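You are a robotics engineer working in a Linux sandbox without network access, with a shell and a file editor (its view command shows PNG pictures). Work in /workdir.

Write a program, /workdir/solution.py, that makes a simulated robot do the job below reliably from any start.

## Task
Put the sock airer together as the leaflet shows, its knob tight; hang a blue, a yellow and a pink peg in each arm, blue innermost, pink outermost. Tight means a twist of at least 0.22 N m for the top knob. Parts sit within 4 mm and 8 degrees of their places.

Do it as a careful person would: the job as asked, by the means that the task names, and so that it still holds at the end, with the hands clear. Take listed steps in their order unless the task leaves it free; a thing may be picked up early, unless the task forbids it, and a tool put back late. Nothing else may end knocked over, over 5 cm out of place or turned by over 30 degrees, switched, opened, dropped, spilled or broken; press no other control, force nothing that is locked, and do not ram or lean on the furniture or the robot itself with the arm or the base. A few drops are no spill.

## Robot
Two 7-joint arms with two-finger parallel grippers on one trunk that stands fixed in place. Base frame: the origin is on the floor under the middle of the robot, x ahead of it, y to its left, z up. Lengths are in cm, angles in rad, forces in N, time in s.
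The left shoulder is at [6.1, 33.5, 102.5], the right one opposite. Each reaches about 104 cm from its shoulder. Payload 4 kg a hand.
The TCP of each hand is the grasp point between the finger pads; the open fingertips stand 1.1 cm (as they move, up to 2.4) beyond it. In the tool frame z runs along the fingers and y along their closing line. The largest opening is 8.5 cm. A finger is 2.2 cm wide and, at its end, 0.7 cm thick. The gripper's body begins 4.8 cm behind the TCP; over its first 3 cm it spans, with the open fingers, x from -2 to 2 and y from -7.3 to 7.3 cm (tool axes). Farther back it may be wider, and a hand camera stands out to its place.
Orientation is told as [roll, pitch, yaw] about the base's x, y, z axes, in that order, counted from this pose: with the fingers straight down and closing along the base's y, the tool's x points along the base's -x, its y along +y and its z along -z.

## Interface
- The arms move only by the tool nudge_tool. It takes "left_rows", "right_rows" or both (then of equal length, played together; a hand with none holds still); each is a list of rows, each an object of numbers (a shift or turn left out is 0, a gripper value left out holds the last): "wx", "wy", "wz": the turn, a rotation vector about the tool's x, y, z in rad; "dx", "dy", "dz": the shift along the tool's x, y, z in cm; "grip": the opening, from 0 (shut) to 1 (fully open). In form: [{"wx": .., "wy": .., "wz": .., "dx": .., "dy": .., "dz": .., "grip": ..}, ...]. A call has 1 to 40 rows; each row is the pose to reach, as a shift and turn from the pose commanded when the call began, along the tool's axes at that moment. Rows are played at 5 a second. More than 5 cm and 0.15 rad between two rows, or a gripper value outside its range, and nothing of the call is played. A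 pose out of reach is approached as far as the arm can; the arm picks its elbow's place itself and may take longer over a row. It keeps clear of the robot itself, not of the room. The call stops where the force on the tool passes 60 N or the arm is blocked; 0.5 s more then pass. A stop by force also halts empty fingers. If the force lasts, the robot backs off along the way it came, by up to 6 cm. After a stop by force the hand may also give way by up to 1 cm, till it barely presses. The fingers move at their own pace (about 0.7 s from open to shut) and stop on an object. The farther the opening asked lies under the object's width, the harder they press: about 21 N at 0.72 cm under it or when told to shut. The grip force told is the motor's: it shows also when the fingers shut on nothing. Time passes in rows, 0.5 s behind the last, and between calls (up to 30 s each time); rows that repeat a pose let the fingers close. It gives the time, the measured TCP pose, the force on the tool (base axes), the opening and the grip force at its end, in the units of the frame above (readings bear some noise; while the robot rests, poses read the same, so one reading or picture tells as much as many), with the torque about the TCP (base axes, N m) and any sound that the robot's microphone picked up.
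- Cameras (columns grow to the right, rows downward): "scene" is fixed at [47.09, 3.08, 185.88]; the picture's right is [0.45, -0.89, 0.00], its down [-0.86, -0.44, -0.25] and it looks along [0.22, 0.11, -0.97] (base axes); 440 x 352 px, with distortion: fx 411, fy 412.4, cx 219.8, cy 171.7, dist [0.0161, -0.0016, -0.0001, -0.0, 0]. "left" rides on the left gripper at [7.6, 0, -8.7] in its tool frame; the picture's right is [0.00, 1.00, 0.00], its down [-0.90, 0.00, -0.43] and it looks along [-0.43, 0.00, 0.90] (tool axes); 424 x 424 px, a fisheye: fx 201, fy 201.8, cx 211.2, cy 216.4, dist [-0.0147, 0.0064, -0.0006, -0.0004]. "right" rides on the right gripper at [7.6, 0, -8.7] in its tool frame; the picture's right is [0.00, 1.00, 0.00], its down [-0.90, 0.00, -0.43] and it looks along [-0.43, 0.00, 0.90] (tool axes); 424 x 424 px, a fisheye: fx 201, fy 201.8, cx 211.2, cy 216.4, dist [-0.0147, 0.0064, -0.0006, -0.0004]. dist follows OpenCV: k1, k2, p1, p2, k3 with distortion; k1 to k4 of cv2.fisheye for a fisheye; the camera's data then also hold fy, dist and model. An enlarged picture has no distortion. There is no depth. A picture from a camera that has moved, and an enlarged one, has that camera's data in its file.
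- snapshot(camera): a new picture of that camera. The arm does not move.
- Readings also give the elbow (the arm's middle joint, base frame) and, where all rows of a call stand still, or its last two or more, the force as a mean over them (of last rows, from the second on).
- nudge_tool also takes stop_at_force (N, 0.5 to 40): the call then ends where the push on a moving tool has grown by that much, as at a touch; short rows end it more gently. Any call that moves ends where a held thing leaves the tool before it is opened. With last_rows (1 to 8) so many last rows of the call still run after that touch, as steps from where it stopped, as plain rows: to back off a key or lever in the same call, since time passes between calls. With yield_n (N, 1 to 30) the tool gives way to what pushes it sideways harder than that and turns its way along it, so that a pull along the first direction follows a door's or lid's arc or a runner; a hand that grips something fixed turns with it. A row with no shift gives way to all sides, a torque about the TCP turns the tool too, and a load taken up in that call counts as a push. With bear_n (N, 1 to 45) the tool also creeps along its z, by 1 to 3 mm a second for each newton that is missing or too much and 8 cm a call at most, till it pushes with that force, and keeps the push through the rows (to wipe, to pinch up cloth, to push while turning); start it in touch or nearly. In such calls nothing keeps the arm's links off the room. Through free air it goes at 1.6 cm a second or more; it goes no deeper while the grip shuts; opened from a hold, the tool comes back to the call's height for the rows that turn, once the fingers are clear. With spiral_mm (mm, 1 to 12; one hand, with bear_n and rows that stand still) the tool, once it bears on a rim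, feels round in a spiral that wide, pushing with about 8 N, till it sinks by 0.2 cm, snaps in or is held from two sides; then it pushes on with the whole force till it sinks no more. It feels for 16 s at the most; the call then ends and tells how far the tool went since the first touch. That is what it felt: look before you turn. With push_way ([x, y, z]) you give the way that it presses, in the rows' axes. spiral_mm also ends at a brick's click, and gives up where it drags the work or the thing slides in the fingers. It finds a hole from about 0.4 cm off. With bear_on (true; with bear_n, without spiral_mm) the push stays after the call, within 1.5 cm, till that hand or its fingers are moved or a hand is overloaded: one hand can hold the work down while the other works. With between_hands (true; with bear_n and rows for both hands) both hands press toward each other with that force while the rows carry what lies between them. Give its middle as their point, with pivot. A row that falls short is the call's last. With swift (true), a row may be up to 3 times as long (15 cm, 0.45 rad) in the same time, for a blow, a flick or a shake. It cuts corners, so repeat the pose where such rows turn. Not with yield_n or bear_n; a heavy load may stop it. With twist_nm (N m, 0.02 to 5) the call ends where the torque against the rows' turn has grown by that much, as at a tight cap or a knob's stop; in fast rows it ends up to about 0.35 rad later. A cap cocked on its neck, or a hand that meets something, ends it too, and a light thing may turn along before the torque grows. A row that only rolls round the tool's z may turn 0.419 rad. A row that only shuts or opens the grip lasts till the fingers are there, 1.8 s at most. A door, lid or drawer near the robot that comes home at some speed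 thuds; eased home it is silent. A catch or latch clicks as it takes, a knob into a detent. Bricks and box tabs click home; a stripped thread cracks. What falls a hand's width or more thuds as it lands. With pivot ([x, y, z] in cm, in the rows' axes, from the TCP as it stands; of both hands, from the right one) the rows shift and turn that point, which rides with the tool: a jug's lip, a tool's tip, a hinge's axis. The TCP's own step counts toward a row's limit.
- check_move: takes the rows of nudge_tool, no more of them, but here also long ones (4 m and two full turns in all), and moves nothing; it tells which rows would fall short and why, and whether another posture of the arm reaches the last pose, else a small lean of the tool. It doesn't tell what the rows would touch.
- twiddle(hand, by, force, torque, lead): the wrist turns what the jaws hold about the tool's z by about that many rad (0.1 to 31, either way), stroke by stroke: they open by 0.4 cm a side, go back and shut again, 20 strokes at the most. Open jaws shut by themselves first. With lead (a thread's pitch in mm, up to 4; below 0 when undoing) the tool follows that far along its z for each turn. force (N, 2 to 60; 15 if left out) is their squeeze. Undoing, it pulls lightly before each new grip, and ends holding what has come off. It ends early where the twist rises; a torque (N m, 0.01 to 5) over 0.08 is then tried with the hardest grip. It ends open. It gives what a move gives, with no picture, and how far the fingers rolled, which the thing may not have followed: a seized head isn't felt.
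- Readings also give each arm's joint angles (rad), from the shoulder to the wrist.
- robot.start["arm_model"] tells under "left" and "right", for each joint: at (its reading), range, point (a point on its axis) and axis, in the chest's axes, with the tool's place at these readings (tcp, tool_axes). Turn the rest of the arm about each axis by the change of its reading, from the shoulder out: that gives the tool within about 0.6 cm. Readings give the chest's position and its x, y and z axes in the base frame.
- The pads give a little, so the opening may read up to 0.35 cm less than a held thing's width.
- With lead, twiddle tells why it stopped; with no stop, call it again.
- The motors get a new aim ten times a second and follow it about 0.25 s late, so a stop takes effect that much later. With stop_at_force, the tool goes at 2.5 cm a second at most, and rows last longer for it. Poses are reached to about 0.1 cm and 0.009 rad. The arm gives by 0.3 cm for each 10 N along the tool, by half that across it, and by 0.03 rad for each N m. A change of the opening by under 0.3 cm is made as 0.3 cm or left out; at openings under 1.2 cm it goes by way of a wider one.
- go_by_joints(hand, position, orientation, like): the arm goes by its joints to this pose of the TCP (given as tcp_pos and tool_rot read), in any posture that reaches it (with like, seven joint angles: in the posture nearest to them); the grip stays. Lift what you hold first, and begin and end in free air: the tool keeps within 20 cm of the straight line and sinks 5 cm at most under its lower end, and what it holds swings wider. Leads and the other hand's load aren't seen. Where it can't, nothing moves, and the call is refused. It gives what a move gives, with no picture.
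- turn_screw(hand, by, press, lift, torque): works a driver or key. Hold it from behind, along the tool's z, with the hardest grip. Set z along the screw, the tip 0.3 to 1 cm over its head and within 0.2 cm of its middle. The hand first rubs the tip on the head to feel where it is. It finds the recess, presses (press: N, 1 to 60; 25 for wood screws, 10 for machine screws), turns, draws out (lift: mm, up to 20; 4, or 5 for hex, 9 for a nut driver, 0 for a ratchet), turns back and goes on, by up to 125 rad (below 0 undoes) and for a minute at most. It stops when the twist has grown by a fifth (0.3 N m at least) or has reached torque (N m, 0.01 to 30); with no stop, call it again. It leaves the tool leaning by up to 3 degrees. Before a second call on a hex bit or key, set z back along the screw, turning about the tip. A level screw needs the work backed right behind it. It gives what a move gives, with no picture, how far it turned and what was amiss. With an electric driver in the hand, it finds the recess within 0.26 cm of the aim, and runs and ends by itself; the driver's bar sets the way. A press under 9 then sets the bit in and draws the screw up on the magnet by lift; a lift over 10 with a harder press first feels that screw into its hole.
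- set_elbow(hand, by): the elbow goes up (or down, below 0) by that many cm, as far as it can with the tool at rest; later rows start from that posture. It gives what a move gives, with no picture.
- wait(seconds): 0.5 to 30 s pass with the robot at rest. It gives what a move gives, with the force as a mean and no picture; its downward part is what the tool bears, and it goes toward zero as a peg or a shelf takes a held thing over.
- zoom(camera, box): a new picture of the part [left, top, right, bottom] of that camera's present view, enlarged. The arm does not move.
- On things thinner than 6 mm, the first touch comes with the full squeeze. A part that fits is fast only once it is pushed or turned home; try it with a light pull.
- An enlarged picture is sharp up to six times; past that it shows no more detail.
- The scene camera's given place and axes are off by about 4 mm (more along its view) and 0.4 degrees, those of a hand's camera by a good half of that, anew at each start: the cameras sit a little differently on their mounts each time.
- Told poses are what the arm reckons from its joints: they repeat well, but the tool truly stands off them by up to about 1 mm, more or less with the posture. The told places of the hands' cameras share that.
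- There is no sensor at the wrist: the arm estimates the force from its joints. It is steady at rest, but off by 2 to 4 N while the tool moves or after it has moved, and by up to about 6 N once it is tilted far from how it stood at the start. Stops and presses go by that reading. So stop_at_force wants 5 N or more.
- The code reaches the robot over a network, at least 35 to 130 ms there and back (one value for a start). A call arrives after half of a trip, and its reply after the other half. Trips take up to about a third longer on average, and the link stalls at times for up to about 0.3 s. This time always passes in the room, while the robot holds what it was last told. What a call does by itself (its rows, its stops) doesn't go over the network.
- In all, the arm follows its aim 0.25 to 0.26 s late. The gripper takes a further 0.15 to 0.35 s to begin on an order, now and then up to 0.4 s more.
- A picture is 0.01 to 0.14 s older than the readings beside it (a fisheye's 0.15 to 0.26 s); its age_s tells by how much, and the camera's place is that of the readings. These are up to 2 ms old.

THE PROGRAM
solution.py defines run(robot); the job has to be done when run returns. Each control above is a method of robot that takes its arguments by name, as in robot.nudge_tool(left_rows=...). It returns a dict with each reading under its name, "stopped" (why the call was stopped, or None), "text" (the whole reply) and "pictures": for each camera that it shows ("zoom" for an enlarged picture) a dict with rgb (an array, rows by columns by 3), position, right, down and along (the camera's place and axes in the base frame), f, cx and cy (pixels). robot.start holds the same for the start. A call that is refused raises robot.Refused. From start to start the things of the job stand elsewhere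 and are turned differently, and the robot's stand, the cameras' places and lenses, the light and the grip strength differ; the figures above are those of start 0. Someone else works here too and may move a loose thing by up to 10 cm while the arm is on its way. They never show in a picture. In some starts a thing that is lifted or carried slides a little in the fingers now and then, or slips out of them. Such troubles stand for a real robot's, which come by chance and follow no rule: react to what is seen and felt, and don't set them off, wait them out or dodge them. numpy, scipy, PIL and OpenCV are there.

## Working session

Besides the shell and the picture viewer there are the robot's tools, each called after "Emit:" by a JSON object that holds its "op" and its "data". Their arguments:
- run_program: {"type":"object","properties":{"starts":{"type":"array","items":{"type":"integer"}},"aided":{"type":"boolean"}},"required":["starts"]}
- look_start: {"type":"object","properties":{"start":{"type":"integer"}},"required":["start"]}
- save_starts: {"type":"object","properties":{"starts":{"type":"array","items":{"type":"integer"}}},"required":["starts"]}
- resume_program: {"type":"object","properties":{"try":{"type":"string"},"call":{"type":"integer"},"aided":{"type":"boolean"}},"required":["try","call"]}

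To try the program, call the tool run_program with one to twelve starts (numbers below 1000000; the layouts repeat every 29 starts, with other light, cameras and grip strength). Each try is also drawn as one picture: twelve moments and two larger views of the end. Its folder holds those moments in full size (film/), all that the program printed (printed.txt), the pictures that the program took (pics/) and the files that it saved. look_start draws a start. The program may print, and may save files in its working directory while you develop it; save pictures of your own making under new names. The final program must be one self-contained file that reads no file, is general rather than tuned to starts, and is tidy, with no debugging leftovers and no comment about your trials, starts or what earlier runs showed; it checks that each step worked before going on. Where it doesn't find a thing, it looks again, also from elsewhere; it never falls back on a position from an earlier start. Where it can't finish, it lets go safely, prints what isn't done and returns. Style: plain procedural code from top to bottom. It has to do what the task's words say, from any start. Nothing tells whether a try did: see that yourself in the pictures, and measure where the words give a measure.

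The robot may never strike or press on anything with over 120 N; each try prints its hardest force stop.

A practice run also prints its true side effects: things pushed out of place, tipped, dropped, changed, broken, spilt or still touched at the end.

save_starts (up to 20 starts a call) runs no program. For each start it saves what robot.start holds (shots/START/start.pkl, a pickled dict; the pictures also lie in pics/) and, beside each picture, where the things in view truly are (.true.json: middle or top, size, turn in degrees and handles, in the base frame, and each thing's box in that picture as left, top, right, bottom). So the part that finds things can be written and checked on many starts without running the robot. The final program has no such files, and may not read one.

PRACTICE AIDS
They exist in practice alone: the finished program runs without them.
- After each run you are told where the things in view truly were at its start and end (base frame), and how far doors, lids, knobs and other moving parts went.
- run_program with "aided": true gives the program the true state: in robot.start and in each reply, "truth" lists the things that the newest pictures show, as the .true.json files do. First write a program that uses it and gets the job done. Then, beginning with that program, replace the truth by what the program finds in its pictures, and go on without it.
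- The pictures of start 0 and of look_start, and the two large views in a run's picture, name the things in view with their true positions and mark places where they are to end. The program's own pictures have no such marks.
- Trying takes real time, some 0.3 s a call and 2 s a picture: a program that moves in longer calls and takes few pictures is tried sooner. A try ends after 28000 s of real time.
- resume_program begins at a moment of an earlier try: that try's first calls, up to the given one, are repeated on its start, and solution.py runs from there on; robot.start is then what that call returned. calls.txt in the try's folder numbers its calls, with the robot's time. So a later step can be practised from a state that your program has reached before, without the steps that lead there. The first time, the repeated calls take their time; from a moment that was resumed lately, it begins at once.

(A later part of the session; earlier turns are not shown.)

```bash
cd /workdir; mkdir -p dev; cat > dev/tab.py <<'E'
import json,pickle,glob,sys
for i in map(int,sys.argv[1:]):
    T={}
    for c in ['scene','left','right']:
        for t in json.load(open(f'shots/{i}/pics/000_{c}.true.json'))['things']:
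            T[(t['name'],tuple(t.get('centre',t.get('top',[]))))]=t
    s=pickle.load(open(f'shots/{i}/start.pkl','rb'))
    print('==',i,'L',s['left_tcp_pos'],'R',s['right_tcp_pos'],'chest',s['chest position'])
    for k,t in sorted(T.items()):
        if 'peg' in k[0]: continue
        print('  ',k[0][-8:],k[1],t['yaw'],t['tilt'],t['foot_top_z'], end=';')
    print()
E
python3 dev/tab.py $(seq 0 31)
```

```text
== 0 L [45.2, 43.47, 103.82] R [37.36, -4.11, 106.14] chest [-0.01, -0.02, 102.49]
   rer foot (71.9, 19.2, 74.6) 10.0 0 [72.0, 77.2];   tted arm (67.6, 47.9, 74.7) -87.0 0 [73.3, 76.1];   tted arm (71.1, -14.5, 74.7) -100.0 0 [73.3, 76.1];   tted arm (72.6, -30.1, 73.3) -148.0 52 [70.8, 75.9];   tted arm (73.1, 48.2, 74.7) -87.0 0 [73.3, 76.1];   uare hub (78.1, -11.8, 74.0) -5.0 0 [72.9, 75.1];   are post (83.2, 40.9, 81.8) -87.0 0 [72.9, 90.8];
== 1 L [57.02, 49.13, 97.47] R [49.07, -53.02, 102.8] chest [0.01, 0.02, 102.46]
   rer foot (78.5, 14.6, 74.6) -59.0 0 [72.0, 77.2];   tted arm (65.0, -14.4, 74.7) -92.0 0 [73.3, 76.1];   tted arm (66.7, 46.5, 74.7) -80.0 0 [73.3, 76.1];   tted arm (70.5, -14.6, 74.7) -92.0 0 [73.3, 76.1];   tted arm (74.1, 45.3, 74.7) 85.0 0 [73.3, 76.1];   uare hub (80.3, -11.8, 74.0) -82.0 0 [72.9, 75.1];   are post (83.0, 41.6, 81.8) -80.0 0 [72.9, 90.8];
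== 2 L [52.19, 54.28, 97.77] R [45.56, -6.22, 98.1] chest [0.01, 0.01, 102.5]
   rer foot (67.0, 12.6, 74.6) -79.0 0 [72.0, 77.2];   tted arm (65.6, -15.7, 74.7) -90.0 0 [73.3, 76.1];   tted arm (69.0, 49.4, 74.7) 144.0 6 [72.8, 76.6];   tted arm (72.8, 36.7, 73.4) 56.0 9 [70.9, 75.8];   tted arm (82.5, -28.8, 72.9) -168.0 5 [70.9, 74.9];   uare hub (80.8, -12.5, 74.0) -80.0 0 [72.9, 75.1];   are post (79.8, 38.3, 81.8) -90.0 0 [72.9, 90.8];
== 3 L [37.56, -1.36, 102.85] R [51.17, -55.17, 99.99] chest [-0.0, 0.0, 102.5]
   rer foot (57.3, -42.4, 74.6) 45.0 0 [72.0, 77.2];   tted arm (24.3, -69.8, 72.9) 49.0 5 [70.9, 74.9];   tted arm (35.6, -64.3, 74.7) -135.0 0 [73.3, 76.1];   tted arm (70.4, -6.6, 73.0) -145.0 13 [70.1, 75.9];   tted arm (78.2, -25.5, 74.0) -145.0 90 [72.9, 75.1];   uare hub (44.7, -68.8, 74.0) -125.0 0 [72.9, 75.1];   are post (83.1, -32.7, 81.8) -133.0 0 [72.9, 90.8];
== 4 L [43.16, 45.52, 105.68] R [37.5, -2.69, 103.79] chest [-0.01, 0.01, 102.48]
   rer foot (71.8, 9.8, 74.6) -2.0 0 [72.0, 77.2];   tted arm (64.9, 32.0, 73.4) -2.0 9 [70.9, 75.8];   tted arm (66.4, -16.0, 74.7) -90.0 0 [73.3, 76.1];   tted arm (67.6, 46.2, 74.7) 126.0 0 [73.3, 76.1];   tted arm (71.9, -16.1, 74.7) -90.0 0 [73.3, 76.1];   uare hub (81.6, -12.8, 74.0) -80.0 0 [72.9, 75.1];   are post (79.1, 36.9, 81.8) -99.0 0 [72.9, 90.8];
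== 5 L [50.07, 56.16, 99.69] R [53.78, -7.79, 100.69] chest [0.0, 0.01, 102.49]
   rer foot (68.2, 9.6, 74.6) -88.0 0 [72.0, 77.2];   tted arm (64.5, -20.9, 74.6) 79.0 3 [72.9, 76.4];   tted arm (66.0, 51.6, 74.7) -94.0 4 [72.9, 76.5];   tted arm (67.2, 31.5, 72.9) 130.0 5 [70.9, 74.9];   tted arm (71.2, -22.9, 73.9) -97.0 13 [71.0, 76.9];   uare hub (79.7, -11.5, 74.0) 179.0 0 [72.9, 75.1];   are post (80.3, 36.9, 81.8) -101.0 0 [72.9, 90.8];
== 6 L [20.72, 78.16, 102.99] R [36.94, 7.27, 102.08] chest [-0.0, -0.01, 102.49]
   rer foot (49.3, 53.9, 74.6) 78.0 0 [72.0, 77.2];   tted arm (11.6, 84.7, 72.9) 38.0 5 [70.9, 74.9];   tted arm (30.4, 67.4, 73.4) -128.0 9 [70.9, 75.8];   tted arm (61.0, 27.4, 74.7) 125.0 0 [73.3, 76.1];   tted arm (63.9, 34.4, 74.7) -43.0 0 [73.3, 76.1];   uare hub (79.0, 28.6, 74.0) -94.0 0 [72.9, 75.1];   are post (33.0, 82.5, 81.8) -40.0 0 [72.9, 90.8];
== 7 L [48.68, 51.48, 100.11] R [37.58, 2.54, 107.38] chest [0.01, -0.02, 102.48]
   rer foot (72.7, 15.2, 74.6) -69.0 0 [72.0, 77.2];   tted arm (65.8, -16.2, 74.6) 45.0 3 [72.9, 76.2];   tted arm (70.2, 43.0, 73.4) -141.0 9 [70.9, 75.8];   tted arm (74.2, 60.5, 72.9) -62.0 5 [70.9, 74.9];   tted arm (81.3, -22.5, 72.9) -173.0 5 [70.9, 74.9];   uare hub (79.0, -5.4, 74.0) -76.0 0 [72.9, 75.1];   are post (80.2, 44.8, 81.8) -91.0 0 [72.9, 90.8];
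== 8 L [52.24, 51.14, 98.36] R [37.49, -2.94, 106.88] chest [0.01, 0.01, 102.48]
   rer foot (72.3, 11.8, 74.6) 129.0 0 [72.0, 77.2];   tted arm (64.4, -21.0, 74.0) -92.0 90 [72.9, 75.1];   tted arm (69.5, 40.3, 74.3) 169.0 180 [72.9, 75.7];   tted arm (70.0, 32.2, 73.0) -142.0 13 [70.1, 75.9];   tted arm (83.5, -16.6, 72.9) 178.0 5 [70.9, 74.9];   uare hub (74.8, -31.0, 74.0) 16.0 0 [72.9, 75.1];   are post (80.2, 41.7, 81.8) -86.0 0 [72.9, 90.8];
== 9 L [47.08, 46.02, 102.97] R [37.45, -3.46, 104.09] chest [0.0, 0.0, 102.48]
   rer foot (75.5, 13.1, 74.6) 148.0 0 [72.0, 77.2];   tted arm (63.4, -26.7, 72.9) 85.0 5 [70.9, 74.9];   tted arm (65.9, 39.3, 74.6) 87.0 2 [72.9, 76.2];   tted arm (66.9, 54.9, 72.9) -150.0 5 [70.9, 74.9];   tted arm (79.8, -16.4, 73.4) 2.0 9 [70.9, 75.8];   uare hub (77.3, -10.9, 74.0) 101.0 0 [72.9, 75.1];   are post (80.2, 39.6, 81.8) -88.0 0 [72.9, 90.8];
== 10 L [47.78, 34.47, 102.6] R [45.23, -7.95, 106.96] chest [-0.01, -0.0, 102.49]
   rer foot (73.9, 13.0, 74.6) 106.0 0 [72.0, 77.2];   tted arm (64.5, -26.6, 72.9) 115.0 5 [70.9, 74.9];   tted arm (68.0, 30.6, 72.9) 26.0 5 [70.9, 74.9];   tted arm (70.2, 46.1, 74.0) 46.0 18 [71.0, 77.0];   tted arm (70.5, -14.9, 74.7) -88.0 0 [73.3, 76.1];   uare hub (80.0, -11.3, 74.0) -78.0 0 [72.9, 75.1];   are post (79.3, 39.6, 81.8) -88.0 0 [72.9, 90.8];
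== 11 L [51.47, 42.29, 97.65] R [53.71, -8.3, 101.91] chest [-0.0, 0.01, 102.5]
   rer foot (74.1, 7.6, 74.6) -128.0 0 [72.0, 77.2];   tted arm (55.1, 29.4, 72.5) -87.0 9 [70.0, 74.9];   tted arm (63.5, -15.8, 74.7) -90.0 0 [73.3, 76.1];   tted arm (69.0, -15.8, 74.7) -90.0 0 [73.3, 76.1];   tted arm (73.6, 39.9, 74.2) -67.0 16 [71.0, 77.3];   uare hub (70.6, -32.2, 73.9) 121.0 12 [72.0, 75.8];   are post (82.2, 37.4, 81.8) -93.0 0 [72.9, 90.8];
== 12 L [50.25, 37.54, 97.51] R [45.01, -9.39, 103.93] chest [-0.0, -0.0, 102.47]
   rer foot (65.8, 9.7, 74.6) -58.0 0 [72.0, 77.2];   tted arm (64.6, -21.9, 74.6) 94.0 2 [72.9, 76.3];   tted arm (73.8, 29.7, 73.0) -119.0 13 [70.1, 75.9];   tted arm (80.2, 54.6, 72.9) -50.0 5 [70.9, 74.9];   tted arm (85.7, -13.6, 73.0) 15.0 13 [70.1, 75.9];   uare hub (79.5, -31.2, 74.0) 83.0 0 [72.9, 75.1];   are post (83.4, 37.8, 81.8) -94.0 0 [72.9, 90.8];
== 13 L [50.87, 36.72, 100.72] R [37.63, -0.04, 102.1] chest [0.0, -0.0, 102.47]
   rer foot (76.4, 11.4, 74.6) -24.0 0 [72.0, 77.2];   tted arm (64.3, -17.9, 73.9) -111.0 14 [71.0, 76.8];   tted arm (72.3, 55.4, 74.7) 141.0 0 [73.3, 76.1];   tted arm (73.9, 34.0, 73.0) -114.0 13 [70.1, 75.9];   tted arm (76.2, -12.1, 74.3) -92.0 180 [72.9, 75.7];   uare hub (80.8, -7.5, 74.0) -80.0 0 [72.9, 75.1];   are post (82.0, 43.6, 81.8) -89.0 0 [72.9, 90.8];
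== 14 L [47.89, 58.06, 105.32] R [37.67, -0.82, 100.22] chest [0.02, -0.02, 102.49]
   rer foot (73.0, 19.8, 74.6) 18.0 0 [72.0, 77.2];   tted arm (70.6, -5.7, 74.7) -90.0 0 [73.3, 76.1];   tted arm (78.7, 41.0, 73.0) -64.0 13 [70.1, 75.9];   tted arm (78.9, 65.6, 74.2) -95.0 7 [71.9, 76.5];   tted arm (85.0, -12.7, 73.4) -8.0 9 [70.9, 75.8];   uare hub (85.9, -1.2, 74.0) -161.0 0 [72.9, 75.1];   are post (89.8, 51.4, 81.8) -81.0 0 [72.9, 90.8];
== 15 L [43.48, 47.13, 105.61] R [37.46, 3.12, 105.23] chest [-0.0, -0.01, 102.49]
   rer foot (76.2, 23.2, 74.6) 135.0 0 [72.0, 77.2];   tted arm (70.1, -7.2, 74.7) 86.0 0 [73.3, 76.1];   tted arm (71.8, 55.8, 73.8) -13.0 72 [72.3, 75.2];   tted arm (75.0, 43.1, 73.4) -2.0 9 [70.9, 75.8];   tted arm (81.5, -19.7, 73.4) -174.0 9 [70.9, 75.8];   uare hub (86.6, -0.7, 74.0) 3.0 0 [72.9, 75.1];   are post (85.2, 46.4, 81.8) -95.0 0 [72.9, 90.8];
== 16 L [54.32, 48.78, 97.77] R [37.47, -3.64, 105.86] chest [0.01, 0.01, 102.48]
   rer foot (76.3, 10.9, 74.6) -148.0 0 [72.0, 77.2];   tted arm (62.5, -23.6, 74.0) 95.0 90 [72.9, 75.1];   tted arm (68.5, 54.1, 74.2) 105.0 21 [70.4, 78.0];   tted arm (69.6, 33.5, 73.0) -148.0 13 [70.1, 75.9];   tted arm (70.3, -14.7, 74.7) -93.0 0 [73.3, 76.1];   uare hub (80.2, -12.0, 74.0) -83.0 0 [72.9, 75.1];   are post (81.2, 41.5, 81.8) -88.0 0 [72.9, 90.8];
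== 17 L [45.0, 41.03, 105.34] R [37.44, 3.67, 97.08] chest [-0.01, 0.01, 102.48]
   rer foot (65.1, 19.0, 74.6) -49.0 0 [72.0, 77.2];   tted arm (65.4, -11.1, 74.7) -91.0 0 [73.3, 76.1];   tted arm (68.7, 51.3, 74.7) -81.0 0 [73.3, 76.1];   tted arm (71.1, -24.9, 73.3) -40.0 33 [70.3, 76.2];   tted arm (74.2, 52.2, 74.7) -81.0 0 [73.3, 76.1];   uare hub (80.6, -8.0, 74.0) -81.0 0 [72.9, 75.1];   are post (85.0, 46.1, 81.8) -81.0 0 [72.9, 90.8];
== 18 L [43.05, 41.89, 107.57] R [37.29, -4.65, 103.61] chest [-0.01, 0.01, 102.48]
   rer foot (70.3, 12.1, 74.6) 38.0 0 [72.0, 77.2];   tted arm (66.2, -26.4, 72.9) 92.0 5 [70.9, 74.9];   tted arm (69.2, 31.1, 72.9) 18.0 5 [70.9, 74.9];   tted arm (72.8, 50.4, 74.7) 127.0 5 [72.8, 76.6];   tted arm (74.8, -25.2, 73.4) -86.0 9 [70.8, 75.9];   uare hub (80.9, -12.8, 74.0) -83.0 0 [72.9, 75.1];   are post (79.8, 38.8, 81.8) -95.0 0 [72.9, 90.8];
== 19 L [20.75, 78.18, 97.78] R [37.67, 1.52, 103.07] chest [-0.0, -0.02, 102.48]
   rer foot (44.7, 53.9, 74.6) -75.0 0 [72.0, 77.2];   tted arm (19.9, 72.3, 74.7) -45.0 0 [73.3, 76.1];   tted arm (23.8, 76.3, 74.7) -45.0 0 [73.3, 76.1];   tted arm (55.8, 16.7, 73.4) 135.0 180 [72.0, 74.8];   tted arm (74.3, 29.1, 74.6) 155.0 3 [72.9, 76.3];   uare hub (74.0, 41.1, 74.0) -37.0 0 [72.9, 75.1];   are post (36.1, 77.7, 81.8) -45.0 0 [72.9, 90.8];
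== 20 L [48.14, 60.19, 96.92] R [37.32, 4.9, 106.28] chest [-0.01, 0.01, 102.48]
   rer foot (77.8, 24.1, 74.6) -133.0 0 [72.0, 77.2];   tted arm (70.0, -4.8, 74.7) -94.0 0 [73.3, 76.1];   tted arm (75.5, -19.1, 73.4) -179.0 9 [70.9, 75.8];   tted arm (75.8, 54.3, 73.4) 157.0 9 [70.9, 75.8];   tted arm (79.5, 65.8, 72.9) -16.0 5 [70.9, 74.9];   uare hub (81.7, -0.7, 74.0) -86.0 0 [72.9, 75.1];   are post (85.4, 46.7, 81.8) -93.0 0 [72.9, 90.8];
== 21 L [53.21, 53.6, 99.2] R [45.9, -2.66, 98.54] chest [-0.01, 0.01, 102.48]
   rer foot (73.1, 11.3, 74.6) 175.0 0 [72.0, 77.2];   tted arm (68.6, 31.7, 73.0) -57.0 13 [70.1, 75.9];   tted arm (68.7, -26.2, 73.4) -15.0 9 [70.9, 75.8];   tted arm (69.2, 45.5, 74.7) 168.0 0 [73.3, 76.1];   tted arm (70.7, -14.4, 74.7) -86.0 0 [73.3, 76.1];   uare hub (80.2, -10.5, 74.0) -76.0 0 [72.9, 75.1];   are post (79.2, 40.8, 81.8) -90.0 0 [72.9, 90.8];
== 22 L [45.52, 37.2, 102.8] R [53.57, -8.84, 100.4] chest [0.01, -0.0, 102.46]
   rer foot (72.7, 9.7, 74.6) 133.0 0 [72.0, 77.2];   tted arm (63.6, 45.9, 74.7) 82.0 15 [72.7, 76.7];   tted arm (65.1, -14.7, 74.7) -86.0 0 [73.3, 76.1];   tted arm (71.0, 48.4, 74.7) -84.0 0 [73.3, 76.1];   tted arm (71.2, -26.3, 73.1) -92.0 12 [70.3, 75.9];   uare hub (80.0, -10.4, 74.0) -76.0 0 [72.9, 75.1];   are post (81.4, 41.6, 81.8) -84.0 0 [72.9, 90.8];
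== 23 L [47.22, 44.82, 104.39] R [37.56, 1.19, 97.26] chest [-0.01, -0.0, 102.48]
   rer foot (63.3, 13.4, 74.6) 101.0 0 [72.0, 77.2];   tted arm (60.3, 38.5, 74.3) 93.0 180 [72.9, 75.7];   tted arm (65.7, -16.1, 74.7) -91.0 0 [73.3, 76.1];   tted arm (66.1, 58.0, 73.3) 71.0 55 [70.9, 75.8];   tted arm (72.0, -21.5, 74.3) -94.0 17 [71.0, 77.6];   uare hub (81.0, -13.1, 74.0) -81.0 0 [72.9, 75.1];   are post (78.9, 36.8, 81.8) -99.0 0 [72.9, 90.8];
== 24 L [51.7, 54.59, 99.7] R [37.59, -0.41, 99.25] chest [0.0, -0.01, 102.49]
   rer foot (70.9, 17.3, 74.6) 157.0 0 [72.0, 77.2];   tted arm (65.6, -15.7, 74.7) -90.0 0 [73.3, 76.1];   tted arm (66.4, 48.8, 74.7) -90.0 0 [73.3, 76.1];   tted arm (71.2, -18.5, 74.7) 81.0 0 [73.3, 76.1];   tted arm (71.6, 44.9, 74.7) 88.0 4 [72.9, 76.5];   uare hub (80.8, -12.5, 74.0) -80.0 0 [72.9, 75.1];   are post (81.6, 41.0, 81.8) -90.0 0 [72.9, 90.8];
== 25 L [49.74, 59.85, 97.48] R [37.47, 3.48, 101.46] chest [-0.01, 0.02, 102.47]
   rer foot (68.8, 15.5, 74.6) 45.0 0 [72.0, 77.2];   tted arm (64.9, 36.2, 73.0) -81.0 13 [70.1, 75.9];   tted arm (65.3, -16.7, 74.1) -63.0 16 [71.0, 77.2];   tted arm (70.8, 51.8, 74.7) -89.0 0 [73.3, 76.1];   tted arm (73.1, -19.5, 74.5) 98.0 2 [72.9, 76.2];   uare hub (80.8, -7.5, 74.0) -80.0 0 [72.9, 75.1];   are post (80.6, 44.1, 81.8) -89.0 0 [72.9, 90.8];
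== 26 L [20.7, 78.17, 99.46] R [37.29, 5.21, 103.7] chest [0.01, -0.01, 102.47]
   rer foot (48.2, 50.9, 74.6) -179.0 0 [72.0, 77.2];   tted arm (24.9, 84.0, 74.1) -99.0 10 [71.9, 76.4];   tted arm (38.8, 70.7, 73.4) 38.0 9 [70.9, 75.8];   tted arm (68.1, 31.7, 74.7) -45.0 0 [73.3, 76.1];   tted arm (72.0, 35.6, 74.7) -45.0 0 [73.3, 76.1];   uare hub (76.6, 44.7, 74.0) -35.0 0 [72.9, 75.1];   are post (41.6, 78.4, 81.8) -49.0 0 [72.9, 90.8];
== 27 L [45.38, -7.42, 107.5] R [44.98, -60.32, 105.54] chest [0.02, -0.0, 102.47]
   rer foot (63.6, -50.3, 74.6) 50.0 0 [72.0, 77.2];   tted arm (33.3, -73.6, 74.3) 32.0 180 [72.9, 75.7];   tted arm (33.7, -61.1, 74.7) -137.0 0 [73.3, 76.1];   tted arm (67.7, -32.6, 72.9) -3.0 5 [70.9, 74.9];   tted arm (85.6, -13.4, 72.9) -65.0 5 [70.9, 74.9];   uare hub (44.9, -66.3, 74.0) -37.0 0 [72.9, 75.1];   are post (80.1, -34.2, 81.8) -135.0 0 [72.9, 90.8];
== 28 L [47.21, 41.22, 106.43] R [53.72, -8.01, 101.65] chest [-0.01, -0.0, 102.48]
   rer foot (73.8, 9.8, 74.6) -119.0 0 [72.0, 77.2];   tted arm (58.4, 30.2, 72.9) 79.0 5 [70.9, 74.9];   tted arm (68.0, -22.5, 73.4) -85.0 9 [70.9, 75.8];   tted arm (79.0, 32.0, 73.0) -94.0 13 [70.1, 75.9];   tted arm (91.4, -24.5, 73.1) 51.0 17 [70.1, 76.1];   uare hub (86.4, -11.0, 74.0) -76.0 0 [72.9, 75.1];   are post (85.8, 37.5, 81.8) -90.0 0 [72.9, 90.8];
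== 29 L [54.72, 51.53, 99.32] R [37.66, -0.76, 97.7] chest [0.02, 0.01, 102.5]
   rer foot (71.9, 19.2, 74.6) 10.0 0 [72.0, 77.2];   tted arm (67.6, 47.9, 74.7) -87.0 0 [73.3, 76.1];   tted arm (71.1, -14.5, 74.7) -100.0 0 [73.3, 76.1];   tted arm (72.6, -30.1, 73.3) -148.0 52 [70.8, 75.9];   tted arm (73.1, 48.2, 74.7) -87.0 0 [73.3, 76.1];   uare hub (78.1, -11.8, 74.0) -5.0 0 [72.9, 75.1];   are post (83.2, 40.9, 81.8) -87.0 0 [72.9, 90.8];
== 30 L [49.23, 36.55, 103.83] R [37.64, 0.31, 100.34] chest [-0.0, 0.01, 102.48]
   rer foot (78.5, 14.6, 74.6) -59.0 0 [72.0, 77.2];   tted arm (65.0, -14.4, 74.7) -92.0 0 [73.3, 76.1];   tted arm (66.7, 46.5, 74.7) -80.0 0 [73.3, 76.1];   tted arm (70.5, -14.6, 74.7) -92.0 0 [73.3, 76.1];   tted arm (74.1, 45.3, 74.7) 85.0 0 [73.3, 76.1];   uare hub (80.3, -11.8, 74.0) -82.0 0 [72.9, 75.1];   are post (83.0, 41.6, 81.8) -80.0 0 [72.9, 90.8];
== 31 L [45.3, 43.28, 106.02] R [37.5, -2.34, 99.88] chest [-0.01, 0.01, 102.49]
   rer foot (67.0, 12.6, 74.6) -79.0 0 [72.0, 77.2];   tted arm (65.6, -15.7, 74.7) -90.0 0 [73.3, 76.1];   tted arm (69.0, 49.4, 74.7) 144.0 6 [72.8, 76.6];   tted arm (72.8, 36.7, 73.4) 56.0 9 [70.9, 75.8];   tted arm (82.5, -28.8, 72.9) -168.0 5 [70.9, 74.9];   uare hub (80.8, -12.5, 74.0) -80.0 0 [72.9, 75.1];   are post (79.8, 38.3, 81.8) -90.0 0 [72.9, 90.8];
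```

```bash
cd /workdir; python3 -c "
from PIL import Image
W=Image.new('RGB',(440*4,352*4))
for i in range(16):
    W.paste(Image.open(f'shots/{i+13}/pics/000_scene.png'),(440*(i%4),352*(i//4)))
W.save('pics/b.png')
"
python3 - <<'E'
import pickle, numpy as np
for i in range(40):
    s=pickle.load(open(f'/workdir/shots/{i}/start.pkl','rb'))
    p=s['pictures']['scene']; q=s['pictures']['left']; r=s['pictures']['right']
    print(i,p['position'],p['along'].round(2),p['f'],p['rgb'].shape[:2],p.get('dist')[:2],'|',q['f'],q['rgb'].shape[:2],q.get('model'),(q['position']-s['left_tcp_pos']).round(1),q['along'].round(2),s['left_tool_rot'],s['right_tool_rot'])
E
```

```text
0 [ 47.09   3.08 185.88] [ 0.22  0.11 -0.97] 411.0 (352, 440) [ 0.0161 -0.0016] | 201.0 (424, 424) fisheye [-7.6 -0.   8.7] [ 0.43  0.   -0.9 ] [0.0, 0.0, 0.0] [0.0, 0.002, 0.0]
1 [ 31.79  -3.26 187.27] [ 0.35  0.15 -0.93] 478.0 (352, 440) [ 0.0161 -0.0016] | 201.0 (424, 424) fisheye [-7.6 -0.   8.7] [ 0.43  0.   -0.9 ] [0.0, 0.0, 0.0] [0.0, 0.0, 0.0]
2 [ 47.94  36.66 183.56] [ 0.22 -0.1  -0.97] 259.1 (352, 440) [ 0.0161 -0.0016] | 201.0 (424, 424) fisheye [-7.6 -0.1  8.7] [ 0.43  0.   -0.9 ] [0.0, -0.004, 0.003] [-0.002, 0.0, 0.0]
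3 [ 30.13 -39.13 186.92] [ 0.21  0.07 -0.98] 315.4 (352, 440) [ 0.0161 -0.0016] | 201.0 (424, 424) fisheye [-7.6 -0.1  8.7] [ 0.43  0.   -0.9 ] [0.0, 0.0, 0.0] [0.0, 0.0, 0.002]
4 [ 57.1   25.24 186.94] [ 0.11 -0.01 -0.99] 316.8 (352, 440) [ 0.0161 -0.0016] | 201.0 (424, 424) fisheye [-7.6 -0.1  8.7] [ 0.43  0.   -0.9 ] [0.0, 0.0, 0.0] [0.0, -0.002, 0.002]
5 [ 62.98  -7.53 185.15] [ 0.06  0.19 -0.98] 313.2 (352, 440) [ 0.0161 -0.0016] | 201.0 (424, 424) fisheye [-7.6 -0.   8.7] [ 0.43  0.   -0.9 ] [0.0, 0.0, 0.0] [0.0, -0.002, -0.002]
6 [ 57.49  25.49 180.37] [-0.16  0.27 -0.95] 286.3 (352, 440) [ 0.0161 -0.0016] | 201.0 (424, 424) fisheye [-7.6 -0.   8.7] [ 0.43  0.   -0.9 ] [0.0, 0.0, 0.002] [0.002, -0.002, 0.0]
7 [ 50.22  23.65 185.81] [ 0.14 -0.   -0.99] 375.9 (352, 440) [ 0.0161 -0.0016] | 201.0 (424, 424) fisheye [-7.6 -0.   8.7] [ 0.43 -0.   -0.9 ] [-0.002, -0.002, 0.0] [0.002, 0.0, 0.0]
8 [ 53.1  -24.15 178.27] [ 0.13  0.34 -0.93] 322.3 (352, 440) [ 0.0161 -0.0016] | 201.0 (424, 424) fisheye [-7.6 -0.   8.7] [ 0.43 -0.   -0.9 ] [0.0, 0.0, 0.0] [0.0, 0.0, 0.0]
9 [ 52.2  -21.89 179.87] [ 0.1   0.35 -0.93] 285.8 (352, 440) [ 0.0161 -0.0016] | 201.0 (424, 424) fisheye [-7.6 -0.1  8.7] [ 0.43  0.   -0.9 ] [0.0, 0.0, 0.0] [0.0, 0.0, 0.0]
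10 [ 58.36   6.63 186.25] [ 0.09  0.05 -0.99] 319.4 (352, 440) [ 0.0161 -0.0016] | 201.0 (424, 424) fisheye [-7.6 -0.   8.7] [ 0.43  0.   -0.9 ] [0.0, -0.002, 0.002] [0.0, 0.0, 0.002]
11 [ 55.3   29.54 188.85] [ 0.14 -0.02 -0.99] 319.1 (352, 440) [ 0.0161 -0.0016] | 201.0 (424, 424) fisheye [-7.6 -0.   8.7] [ 0.43  0.   -0.9 ] [0.0, 0.0, 0.0] [0.0, -0.002, 0.0]
12 [ 64.76 -25.   179.4 ] [ 0.06  0.34 -0.94] 305.9 (352, 440) [ 0.0161 -0.0016] | 201.0 (424, 424) fisheye [-7.6 -0.   8.7] [ 0.43  0.   -0.9 ] [0.0, -0.002, 0.0] [0.0, 0.0, 0.0]
13 [ 58.72 -16.96 176.7 ] [ 0.08  0.33 -0.94] 304.2 (352, 440) [ 0.0161 -0.0016] | 201.0 (424, 424) fisheye [-7.6 -0.   8.7] [ 0.43 -0.   -0.9 ] [0.0, -0.001, 0.0] [0.0, 0.0, 0.0]
14 [ 56.52  16.46 184.76] [ 0.11  0.15 -0.98] 311.1 (352, 440) [ 0.0161 -0.0016] | 201.0 (424, 424) fisheye [-7.6 -0.1  8.7] [ 0.43 -0.   -0.9 ] [0.0, 0.0, 0.0] [0.0, 0.0, -0.002]
15 [ 38.48  30.83 175.35] [ 0.35 -0.06 -0.93] 344.2 (352, 440) [ 0.0161 -0.0016] | 201.0 (424, 424) fisheye [-7.6 -0.   8.7] [ 0.43  0.   -0.9 ] [0.0, -0.002, 0.0] [0.002, 0.0, 0.0]
16 [ 46.67 -14.94 181.57] [ 0.14  0.3  -0.94] 314.1 (352, 440) [ 0.0161 -0.0016] | 201.0 (424, 424) fisheye [-7.6 -0.   8.7] [ 0.43 -0.   -0.9 ] [0.0, 0.0, 0.0] [0.0, 0.0, 0.0]
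17 [ 57.23  21.82 189.87] [ 0.1  -0.03 -0.99] 364.0 (352, 440) [ 0.0161 -0.0016] | 201.0 (424, 424) fisheye [-7.6 -0.   8.7] [ 0.43  0.   -0.9 ] [0.0, -0.002, 0.0] [0.0, 0.0, 0.0]
18 [ 43.03  13.17 188.45] [ 0.24  0.03 -0.97] 400.1 (352, 440) [ 0.0161 -0.0016] | 201.0 (424, 424) fisheye [-7.6 -0.   8.7] [ 0.43  0.   -0.9 ] [0.0, -0.002, 0.0] [0.0, 0.0, 0.0]
19 [ 30.94  -5.17 211.3 ] [ 0.03  0.4  -0.92] 478.0 (352, 440) [ 0.0161 -0.0016] | 201.0 (424, 424) fisheye [-7.6 -0.1  8.7] [ 0.43 -0.   -0.9 ] [0.0, 0.0, 0.0] [0.0, 0.0, -0.002]
20 [ 48.83   4.26 182.28] [ 0.14  0.25 -0.96] 302.5 (352, 440) [ 0.0161 -0.0016] | 201.0 (424, 424) fisheye [-7.6 -0.   8.7] [ 0.43 -0.   -0.9 ] [0.0, 0.002, 0.0] [0.002, 0.0, -0.002]
21 [ 26.1  -19.3  212.14] [ 0.29  0.25 -0.92] 478.0 (352, 440) [ 0.0161 -0.0016] | 201.0 (424, 424) fisheye [-7.6 -0.   8.7] [ 0.43 -0.   -0.9 ] [0.0, 0.0, -0.002] [0.0, 0.0, 0.0]
22 [ 56.86 -24.14 181.95] [ 0.11  0.33 -0.94] 328.1 (352, 440) [ 0.0161 -0.0016] | 201.0 (424, 424) fisheye [-7.6 -0.   8.7] [ 0.43 -0.   -0.9 ] [-0.002, 0.0, 0.001] [-0.002, 0.0, 0.002]
23 [ 46.55  34.71 183.53] [ 0.11 -0.08 -0.99] 298.2 (352, 440) [ 0.0161 -0.0016] | 201.0 (424, 424) fisheye [-7.6 -0.   8.7] [ 0.43 -0.   -0.9 ] [0.0, 0.0, 0.0] [-0.002, 0.003, 0.0]
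24 [ 54.43   5.87 189.92] [ 0.06  0.09 -0.99] 317.9 (352, 440) [ 0.0161 -0.0016] | 201.0 (424, 424) fisheye [-7.6 -0.   8.7] [ 0.43 -0.   -0.9 ] [0.0, 0.002, 0.0] [0.0, 0.0, 0.002]
25 [ 45.03 -12.43 176.69] [ 0.15  0.31 -0.94] 314.8 (352, 440) [ 0.0161 -0.0016] | 201.0 (424, 424) fisheye [-7.6 -0.   8.7] [ 0.43 -0.   -0.9 ] [0.0, 0.0, 0.0] [0.003, 0.0, -0.002]
26 [ 53.7   22.15 182.43] [-0.1   0.25 -0.96] 330.4 (352, 440) [ 0.0161 -0.0016] | 201.0 (424, 424) fisheye [-7.6 -0.   8.7] [ 0.43  0.   -0.9 ] [0.002, 0.002, 0.0] [0.001, -0.002, 0.0]
27 [ 60.34 -16.61 185.45] [ 0.06 -0.17 -0.98] 267.8 (352, 440) [ 0.0161 -0.0016] | 201.0 (424, 424) fisheye [-7.6 -0.1  8.7] [ 0.43  0.   -0.9 ] [0.0, 0.0, 0.0] [-0.002, -0.001, 0.0]
28 [ 61.04   0.34 182.93] [ 0.03  0.15 -0.99] 303.7 (352, 440) [ 0.0161 -0.0016] | 201.0 (424, 424) fisheye [-7.6 -0.   8.7] [ 0.43 -0.   -0.9 ] [0.0, 0.0, 0.0] [0.0, 0.0, 0.0]
29 [ 43.55  -2.5  184.5 ] [ 0.22  0.16 -0.96] 408.0 (352, 440) [ 0.0161 -0.0016] | 201.0 (424, 424) fisheye [-7.6 -0.   8.7] [ 0.43 -0.   -0.9 ] [0.0, 0.002, -0.002] [0.0, -0.002, -0.002]
30 [ 49.44 -27.12 210.51] [ 0.11  0.29 -0.95] 444.7 (352, 440) [ 0.0161 -0.0016] | 201.0 (424, 424) fisheye [-7.6 -0.   8.7] [ 0.43  0.   -0.9 ] [0.0, 0.0, 0.0] [-0.002, 0.0, -0.002]
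31 [ 36.56 -16.64 180.09] [ 0.22  0.31 -0.93] 351.8 (352, 440) [ 0.0161 -0.0016] | 201.0 (424, 424) fisheye [-7.5 -0.   8.7] [ 0.43 -0.   -0.9 ] [0.0, 0.0, 0.0] [0.0, 0.002, 0.0]
32 [ 19.75 -18.87 219.48] [ 0.3  -0.14 -0.94] 478.0 (352, 440) [ 0.0161 -0.0016] | 201.0 (424, 424) fisheye [-7.5 -0.   8.7] [ 0.43 -0.   -0.9 ] [0.002, 0.002, -0.003] [0.0, 0.0, 0.0]
33 [ 60.57 -10.87 185.1 ] [ 0.04  0.22 -0.97] 304.4 (352, 440) [ 0.0161 -0.0016] | 201.0 (424, 424) fisheye [-7.6 -0.   8.7] [ 0.43 -0.   -0.9 ] [0.002, 0.0, 0.0] [0.0, 0.0, 0.0]
34 [ 61.92  19.18 187.42] [ 0.05 -0.05 -1.  ] 303.4 (352, 440) [ 0.0161 -0.0016] | 201.0 (424, 424) fisheye [-7.6 -0.   8.7] [ 0.43  0.   -0.9 ] [0.003, 0.0, -0.005] [0.002, 0.0, 0.0]
35 [ 53.14  29.09 182.07] [-0.13  0.23 -0.96] 287.2 (352, 440) [ 0.0161 -0.0016] | 201.0 (424, 424) fisheye [-7.6  0.   8.7] [ 0.43 -0.   -0.9 ] [0.0, 0.0, 0.0] [0.002, -0.002, 0.002]
36 [ 56.03  56.77 179.81] [ 0.09 -0.26 -0.96] 331.4 (352, 440) [ 0.0161 -0.0016] | 201.0 (424, 424) fisheye [-7.6 -0.   8.7] [ 0.43 -0.   -0.9 ] [0.0, 0.0, 0.0] [0.001, 0.0, 0.0]
37 [ 62.2  -24.42 179.23] [ 0.06  0.34 -0.94] 302.7 (352, 440) [ 0.0161 -0.0016] | 201.0 (424, 424) fisheye [-7.6  0.   8.7] [ 0.43 -0.   -0.9 ] [0.0, 0.0, 0.0] [-0.002, -0.002, 0.002]
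38 [ 54.62  33.24 184.63] [ 0.12 -0.02 -0.99] 298.0 (352, 440) [ 0.0161 -0.0016] | 201.0 (424, 424) fisheye [-7.6 -0.   8.7] [ 0.43  0.   -0.9 ] [0.002, -0.003, 0.0] [-0.002, -0.003, 0.0]
39 [ 63.59 -17.05 182.58] [ 0.01  0.22 -0.98] 317.2 (352, 440) [ 0.0161 -0.0016] | 201.0 (424, 424) fisheye [-7.6 -0.   8.7] [ 0.43  0.   -0.9 ] [0.0, 0.0, 0.0] [0.0, 0.0, 0.0]
```

View /workdir/pics/b.png

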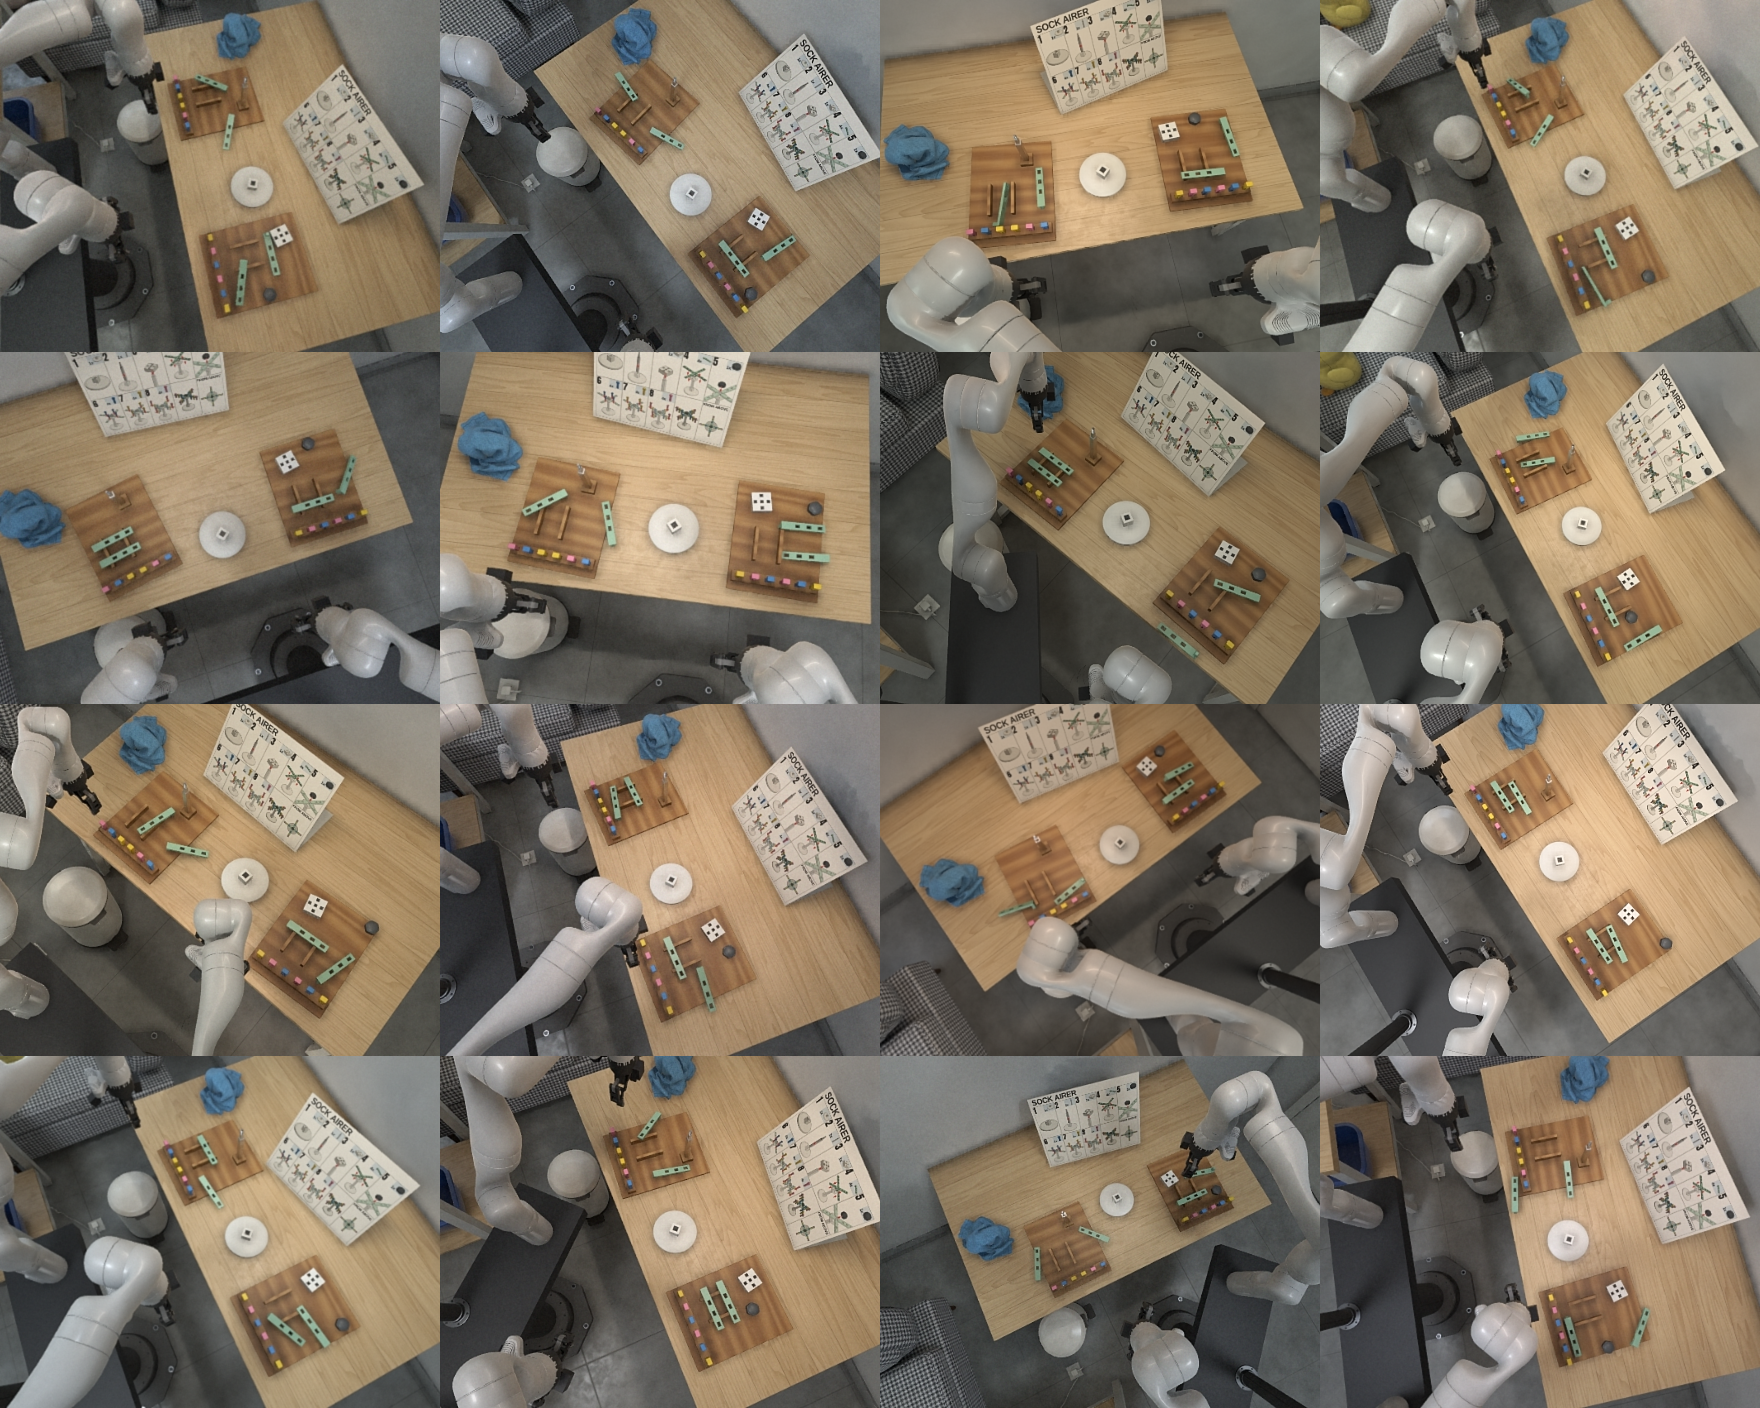

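```bash
cd /workdir; cat > solution.py <<'E'
import numpy as np, pickle, time
from scipy.spatial.transform import Rotation as Rot
R0=np.diag([-1.,1,-1])
def run(robot):
    st=robot.start
    print(st.get('truth'))
    out={}
    def z(name,cam,box):
        t=time.time()
        r=robot.zoom(camera=cam,box=box); p=r['pictures']['zoom']; out[name]=p
        print(name,{k:(v if k!='rgb' else v.shape) for k,v in p.items()},time.time()-t, r.keys(), r['text'][:300])
    z('leaf1','scene',[210,0,300,100])
    z('leaf2','scene',[280,10,400,110])
    z('leaf3','scene',[255,60,360,145])
    z('foot','scene',[175,135,245,205])
    z('post','scene',[120,60,190,130])
    z('hub','scene',[285,175,355,255])
    z('knob','scene',[345,190,415,280])
    z('pegs','scene',[60,110,155,200])
    z('all','scene',[0,0,440,352])
    z('hand','left',[106,106,318,318])
    z('hand2','left',[190,220,260,290])
    r=robot.snapshot(camera='left'); print(r.keys(), r['text'], r['pictures'].keys())
    t=time.time()
    r=robot.nudge_tool(left_rows=[{'dx':-2},{'dx':-4}]); print(r.keys(), r['text'], r['pictures'].keys(),time.time()-t)
    r=robot.check_move(left_rows=[{'dx':-20},{'dx':-70}]); print(r)
    r=robot.check_move(left_rows=[{'dx':-20},{'wz':3}]); print(r)
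    r=robot.check_move(left_rows=[{'dx':-20},{'wz':-3}]); print(r)
    print(dir(robot))
    pickle.dump(out,open('z.pkl','wb'))
E
```

```text
(no output)
```

Emit:
{"op": "run_program", "data": {"starts": [0], "aided": true}}

```text
start 0: the program ran to its end; ended at 2 s after 16 calls; force stops 0; side effects: none; picture: runs/003_start0/film.png
truly, at the start (base frame, cm): airer foot middle [71.9, 19.2, 74.6], turned 10.0 degrees; square post middle [83.2, 40.9, 81.8], turned -87.0 degrees; square hub middle [78.1, -11.8, 74.0], turned -5.0 degrees; slotted arm middle [67.6, 47.9, 74.7], turned -87.0 degrees; slotted arm middle [73.1, 48.2, 74.7], turned -87.0 degrees; slotted arm middle [71.1, -14.5, 74.7], turned -100.0 degrees; slotted arm middle [72.6, -30.1, 73.3], turned -148.0 degrees; pink airer peg middle [59.7, 55.2, 75.9], turned -87.0 degrees; blue airer peg middle [59.9, 51.0, 75.9], turned -87.0 degrees; yellow airer peg middle [60.2, 46.8, 75.9], turned -87.0 degrees; yellow airer peg middle [60.4, 42.6, 75.9], turned -87.0 degrees; pink airer peg middle [60.6, 38.4, 75.9], turned -87.0 degrees; blue airer peg middle [60.8, 34.2, 75.9], turned -87.0 degrees; yellow airer peg middle [60.0, -7.4, 75.9], turned -90.0 degrees; pink airer peg middle [60.0, -11.6, 75.9], turned -90.0 degrees; blue airer peg middle [60.0, -15.8, 75.9], turned -90.0 degrees
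truly, at the end (base frame, cm): airer foot middle [71.9, 19.2, 74.6], turned 10.0 degrees; square post middle [83.2, 40.9, 81.8], turned -87.0 degrees; square hub middle [78.1, -11.8, 74.0], turned -5.0 degrees; slotted arm middle [67.6, 47.9, 74.7], turned -87.0 degrees; slotted arm middle [73.1, 48.2, 74.7], turned -87.0 degrees; slotted arm middle [71.1, -14.5, 74.7], turned -100.0 degrees; slotted arm middle [72.6, -30.1, 73.3], turned -148.0 degrees; pink airer peg middle [59.7, 55.2, 75.9], turned -87.0 degrees; blue airer peg middle [59.9, 51.0, 75.9], turned -87.0 degrees; yellow airer peg middle [60.2, 46.8, 75.9], turned -87.0 degrees; yellow airer peg middle [60.4, 42.6, 75.9], turned -87.0 degrees; pink airer peg middle [60.6, 38.4, 75.9], turned -87.0 degrees; blue airer peg middle [60.8, 34.2, 75.9], turned -87.0 degrees; yellow airer peg middle [60.0, -7.4, 75.9], turned -90.0 degrees; pink airer peg middle [60.0, -11.6, 75.9], turned -90.0 degrees; blue airer peg middle [60.0, -15.8, 75.9], turned -90.0 degrees
40.9, 81.8], 'size': [1.6, 1.6, 17.9], 'yaw': -87.0, 'tilt': 0, 'foot_top_z': [72.9, 90.8]}, {'name': 'square hub', 'centre': [78.1, -11.8, 74.0], 'size': [5.6, 5.6, 2.2], 'yaw': -5.0, 'tilt': 0, 'foot_top_z': [72.9, 75.1]}, {'name': 'slotted arm', 'centre': [67.6, 47.9, 74.7], 'size': [13.6, 2.2, 2.8], 'yaw': -87.0, 'tilt': 0, 'foot_top_z': [73.3, 76.1]}, {'name': 'slotted arm', 'centre': [73.1, 48.2, 74.7], 'size': [13.6, 2.2, 2.8], 'yaw': -87.0, 'tilt': 0, 'foot_top_z': [73.3, 76.1]}, {'name': 'slotted arm', 'centre': [71.1, -14.5, 74.7], 'size': [13.6, 2.2, 2.8], 'yaw': -100.0, 'tilt': 0, 'foot_top_z': [73.3, 76.1]}, {'name': 'slotted arm', 'centre': [72.6, -30.1, 73.3], 'size': [13.6, 2.2, 2.8], 'yaw': -148.0, 'tilt': 52, 'foot_top_z': [70.8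, 75.9]}, {'name': 'pink airer peg', 'centre': [59.7, 55.2, 75.9], 'size': [2.0, 1.4, 6.0], 'yaw': -87.0, 'tilt': 0, 'foot_top_z': [72.9, 78.9]}, {'name': 'blue airer peg', 'centre': [59.9, 51.0, 75.9], 'size': [2.0, 1.4, 6.0], 'yaw': -87.0, 'tilt': 0, 'foot_top_z': [72.9, 78.9]}, {'name': 'yellow airer peg', 'centre': [60.2, 46.8, 75.9], 'size': [2.0, 1.4, 6.0], 'yaw': -87.0, 'tilt': 0, 'foot_top_z': [72.9, 78.9]}, {'name': 'yellow airer peg', 'centre': [60.4, 42.6, 75.9], 'size': [2.0, 1.4, 6.0], 'yaw': -87.0, 'tilt': 0, 'foot_top_z': [72.9, 78.9]}, {'name': 'pink airer peg', 'centre': [60.6, 38.4, 75.9], 'size': [2.0, 1.4, 6.0], 'yaw': -87.0, 'tilt': 0, 'foot_top_z': [72.9, 78.9]}, {'name': 'blue airer peg', 'centre': [60.8, 34.2, 75.9], 'size': [2.0, 1.4, 6.0], 'yaw': -87.0, 'tilt': 0, 'foot_top_z': [72.9, 78.9]}, {'name': 'yellow airer peg', 'centre': [60.0, -7.4, 75.9], 'size': [2.0, 1.4, 6.0], 'yaw': -90.0, 'tilt': 0, 'foot_top_z': [72.9, 78.9]}, {'name': 'pink airer peg', 'centre': [60.0, -11.6, 75.9], 'size': [2.0, 1.4, 6.0], 'yaw': -90.0, 'tilt': 0, 'foot_top_z': [72.9, 78.9]}, {'name': 'blue airer peg', 'centre': [60.0, -15.8, 75.9], 'size': [2.0, 1.4, 6.0], 'yaw': -90.0, 'tilt': 0, 'foot_top_z': [72.9, 78.9]}], 'pictures': {}}
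['Refused', '__class__', '__copy__', '__deepcopy__', '__delattr__', '__dict__', '__dir__', '__doc__', '__eq__', '__firstlineno__', '__format__', '__ge__', '__getattr__', '__getattribute__', '__getstate__', '__gt__', '__hash__', '__init__', '__init_subclass__', '__le__', '__lt__', '__module__', '__ne__', '__new__', '__reduce__', '__reduce_ex__', '__repr__', '__setattr__', '__sizeof__', '__static_attributes__', '__str__', '__subclasshook__', '__weakref__', '_answer', '_n', 'start']
```

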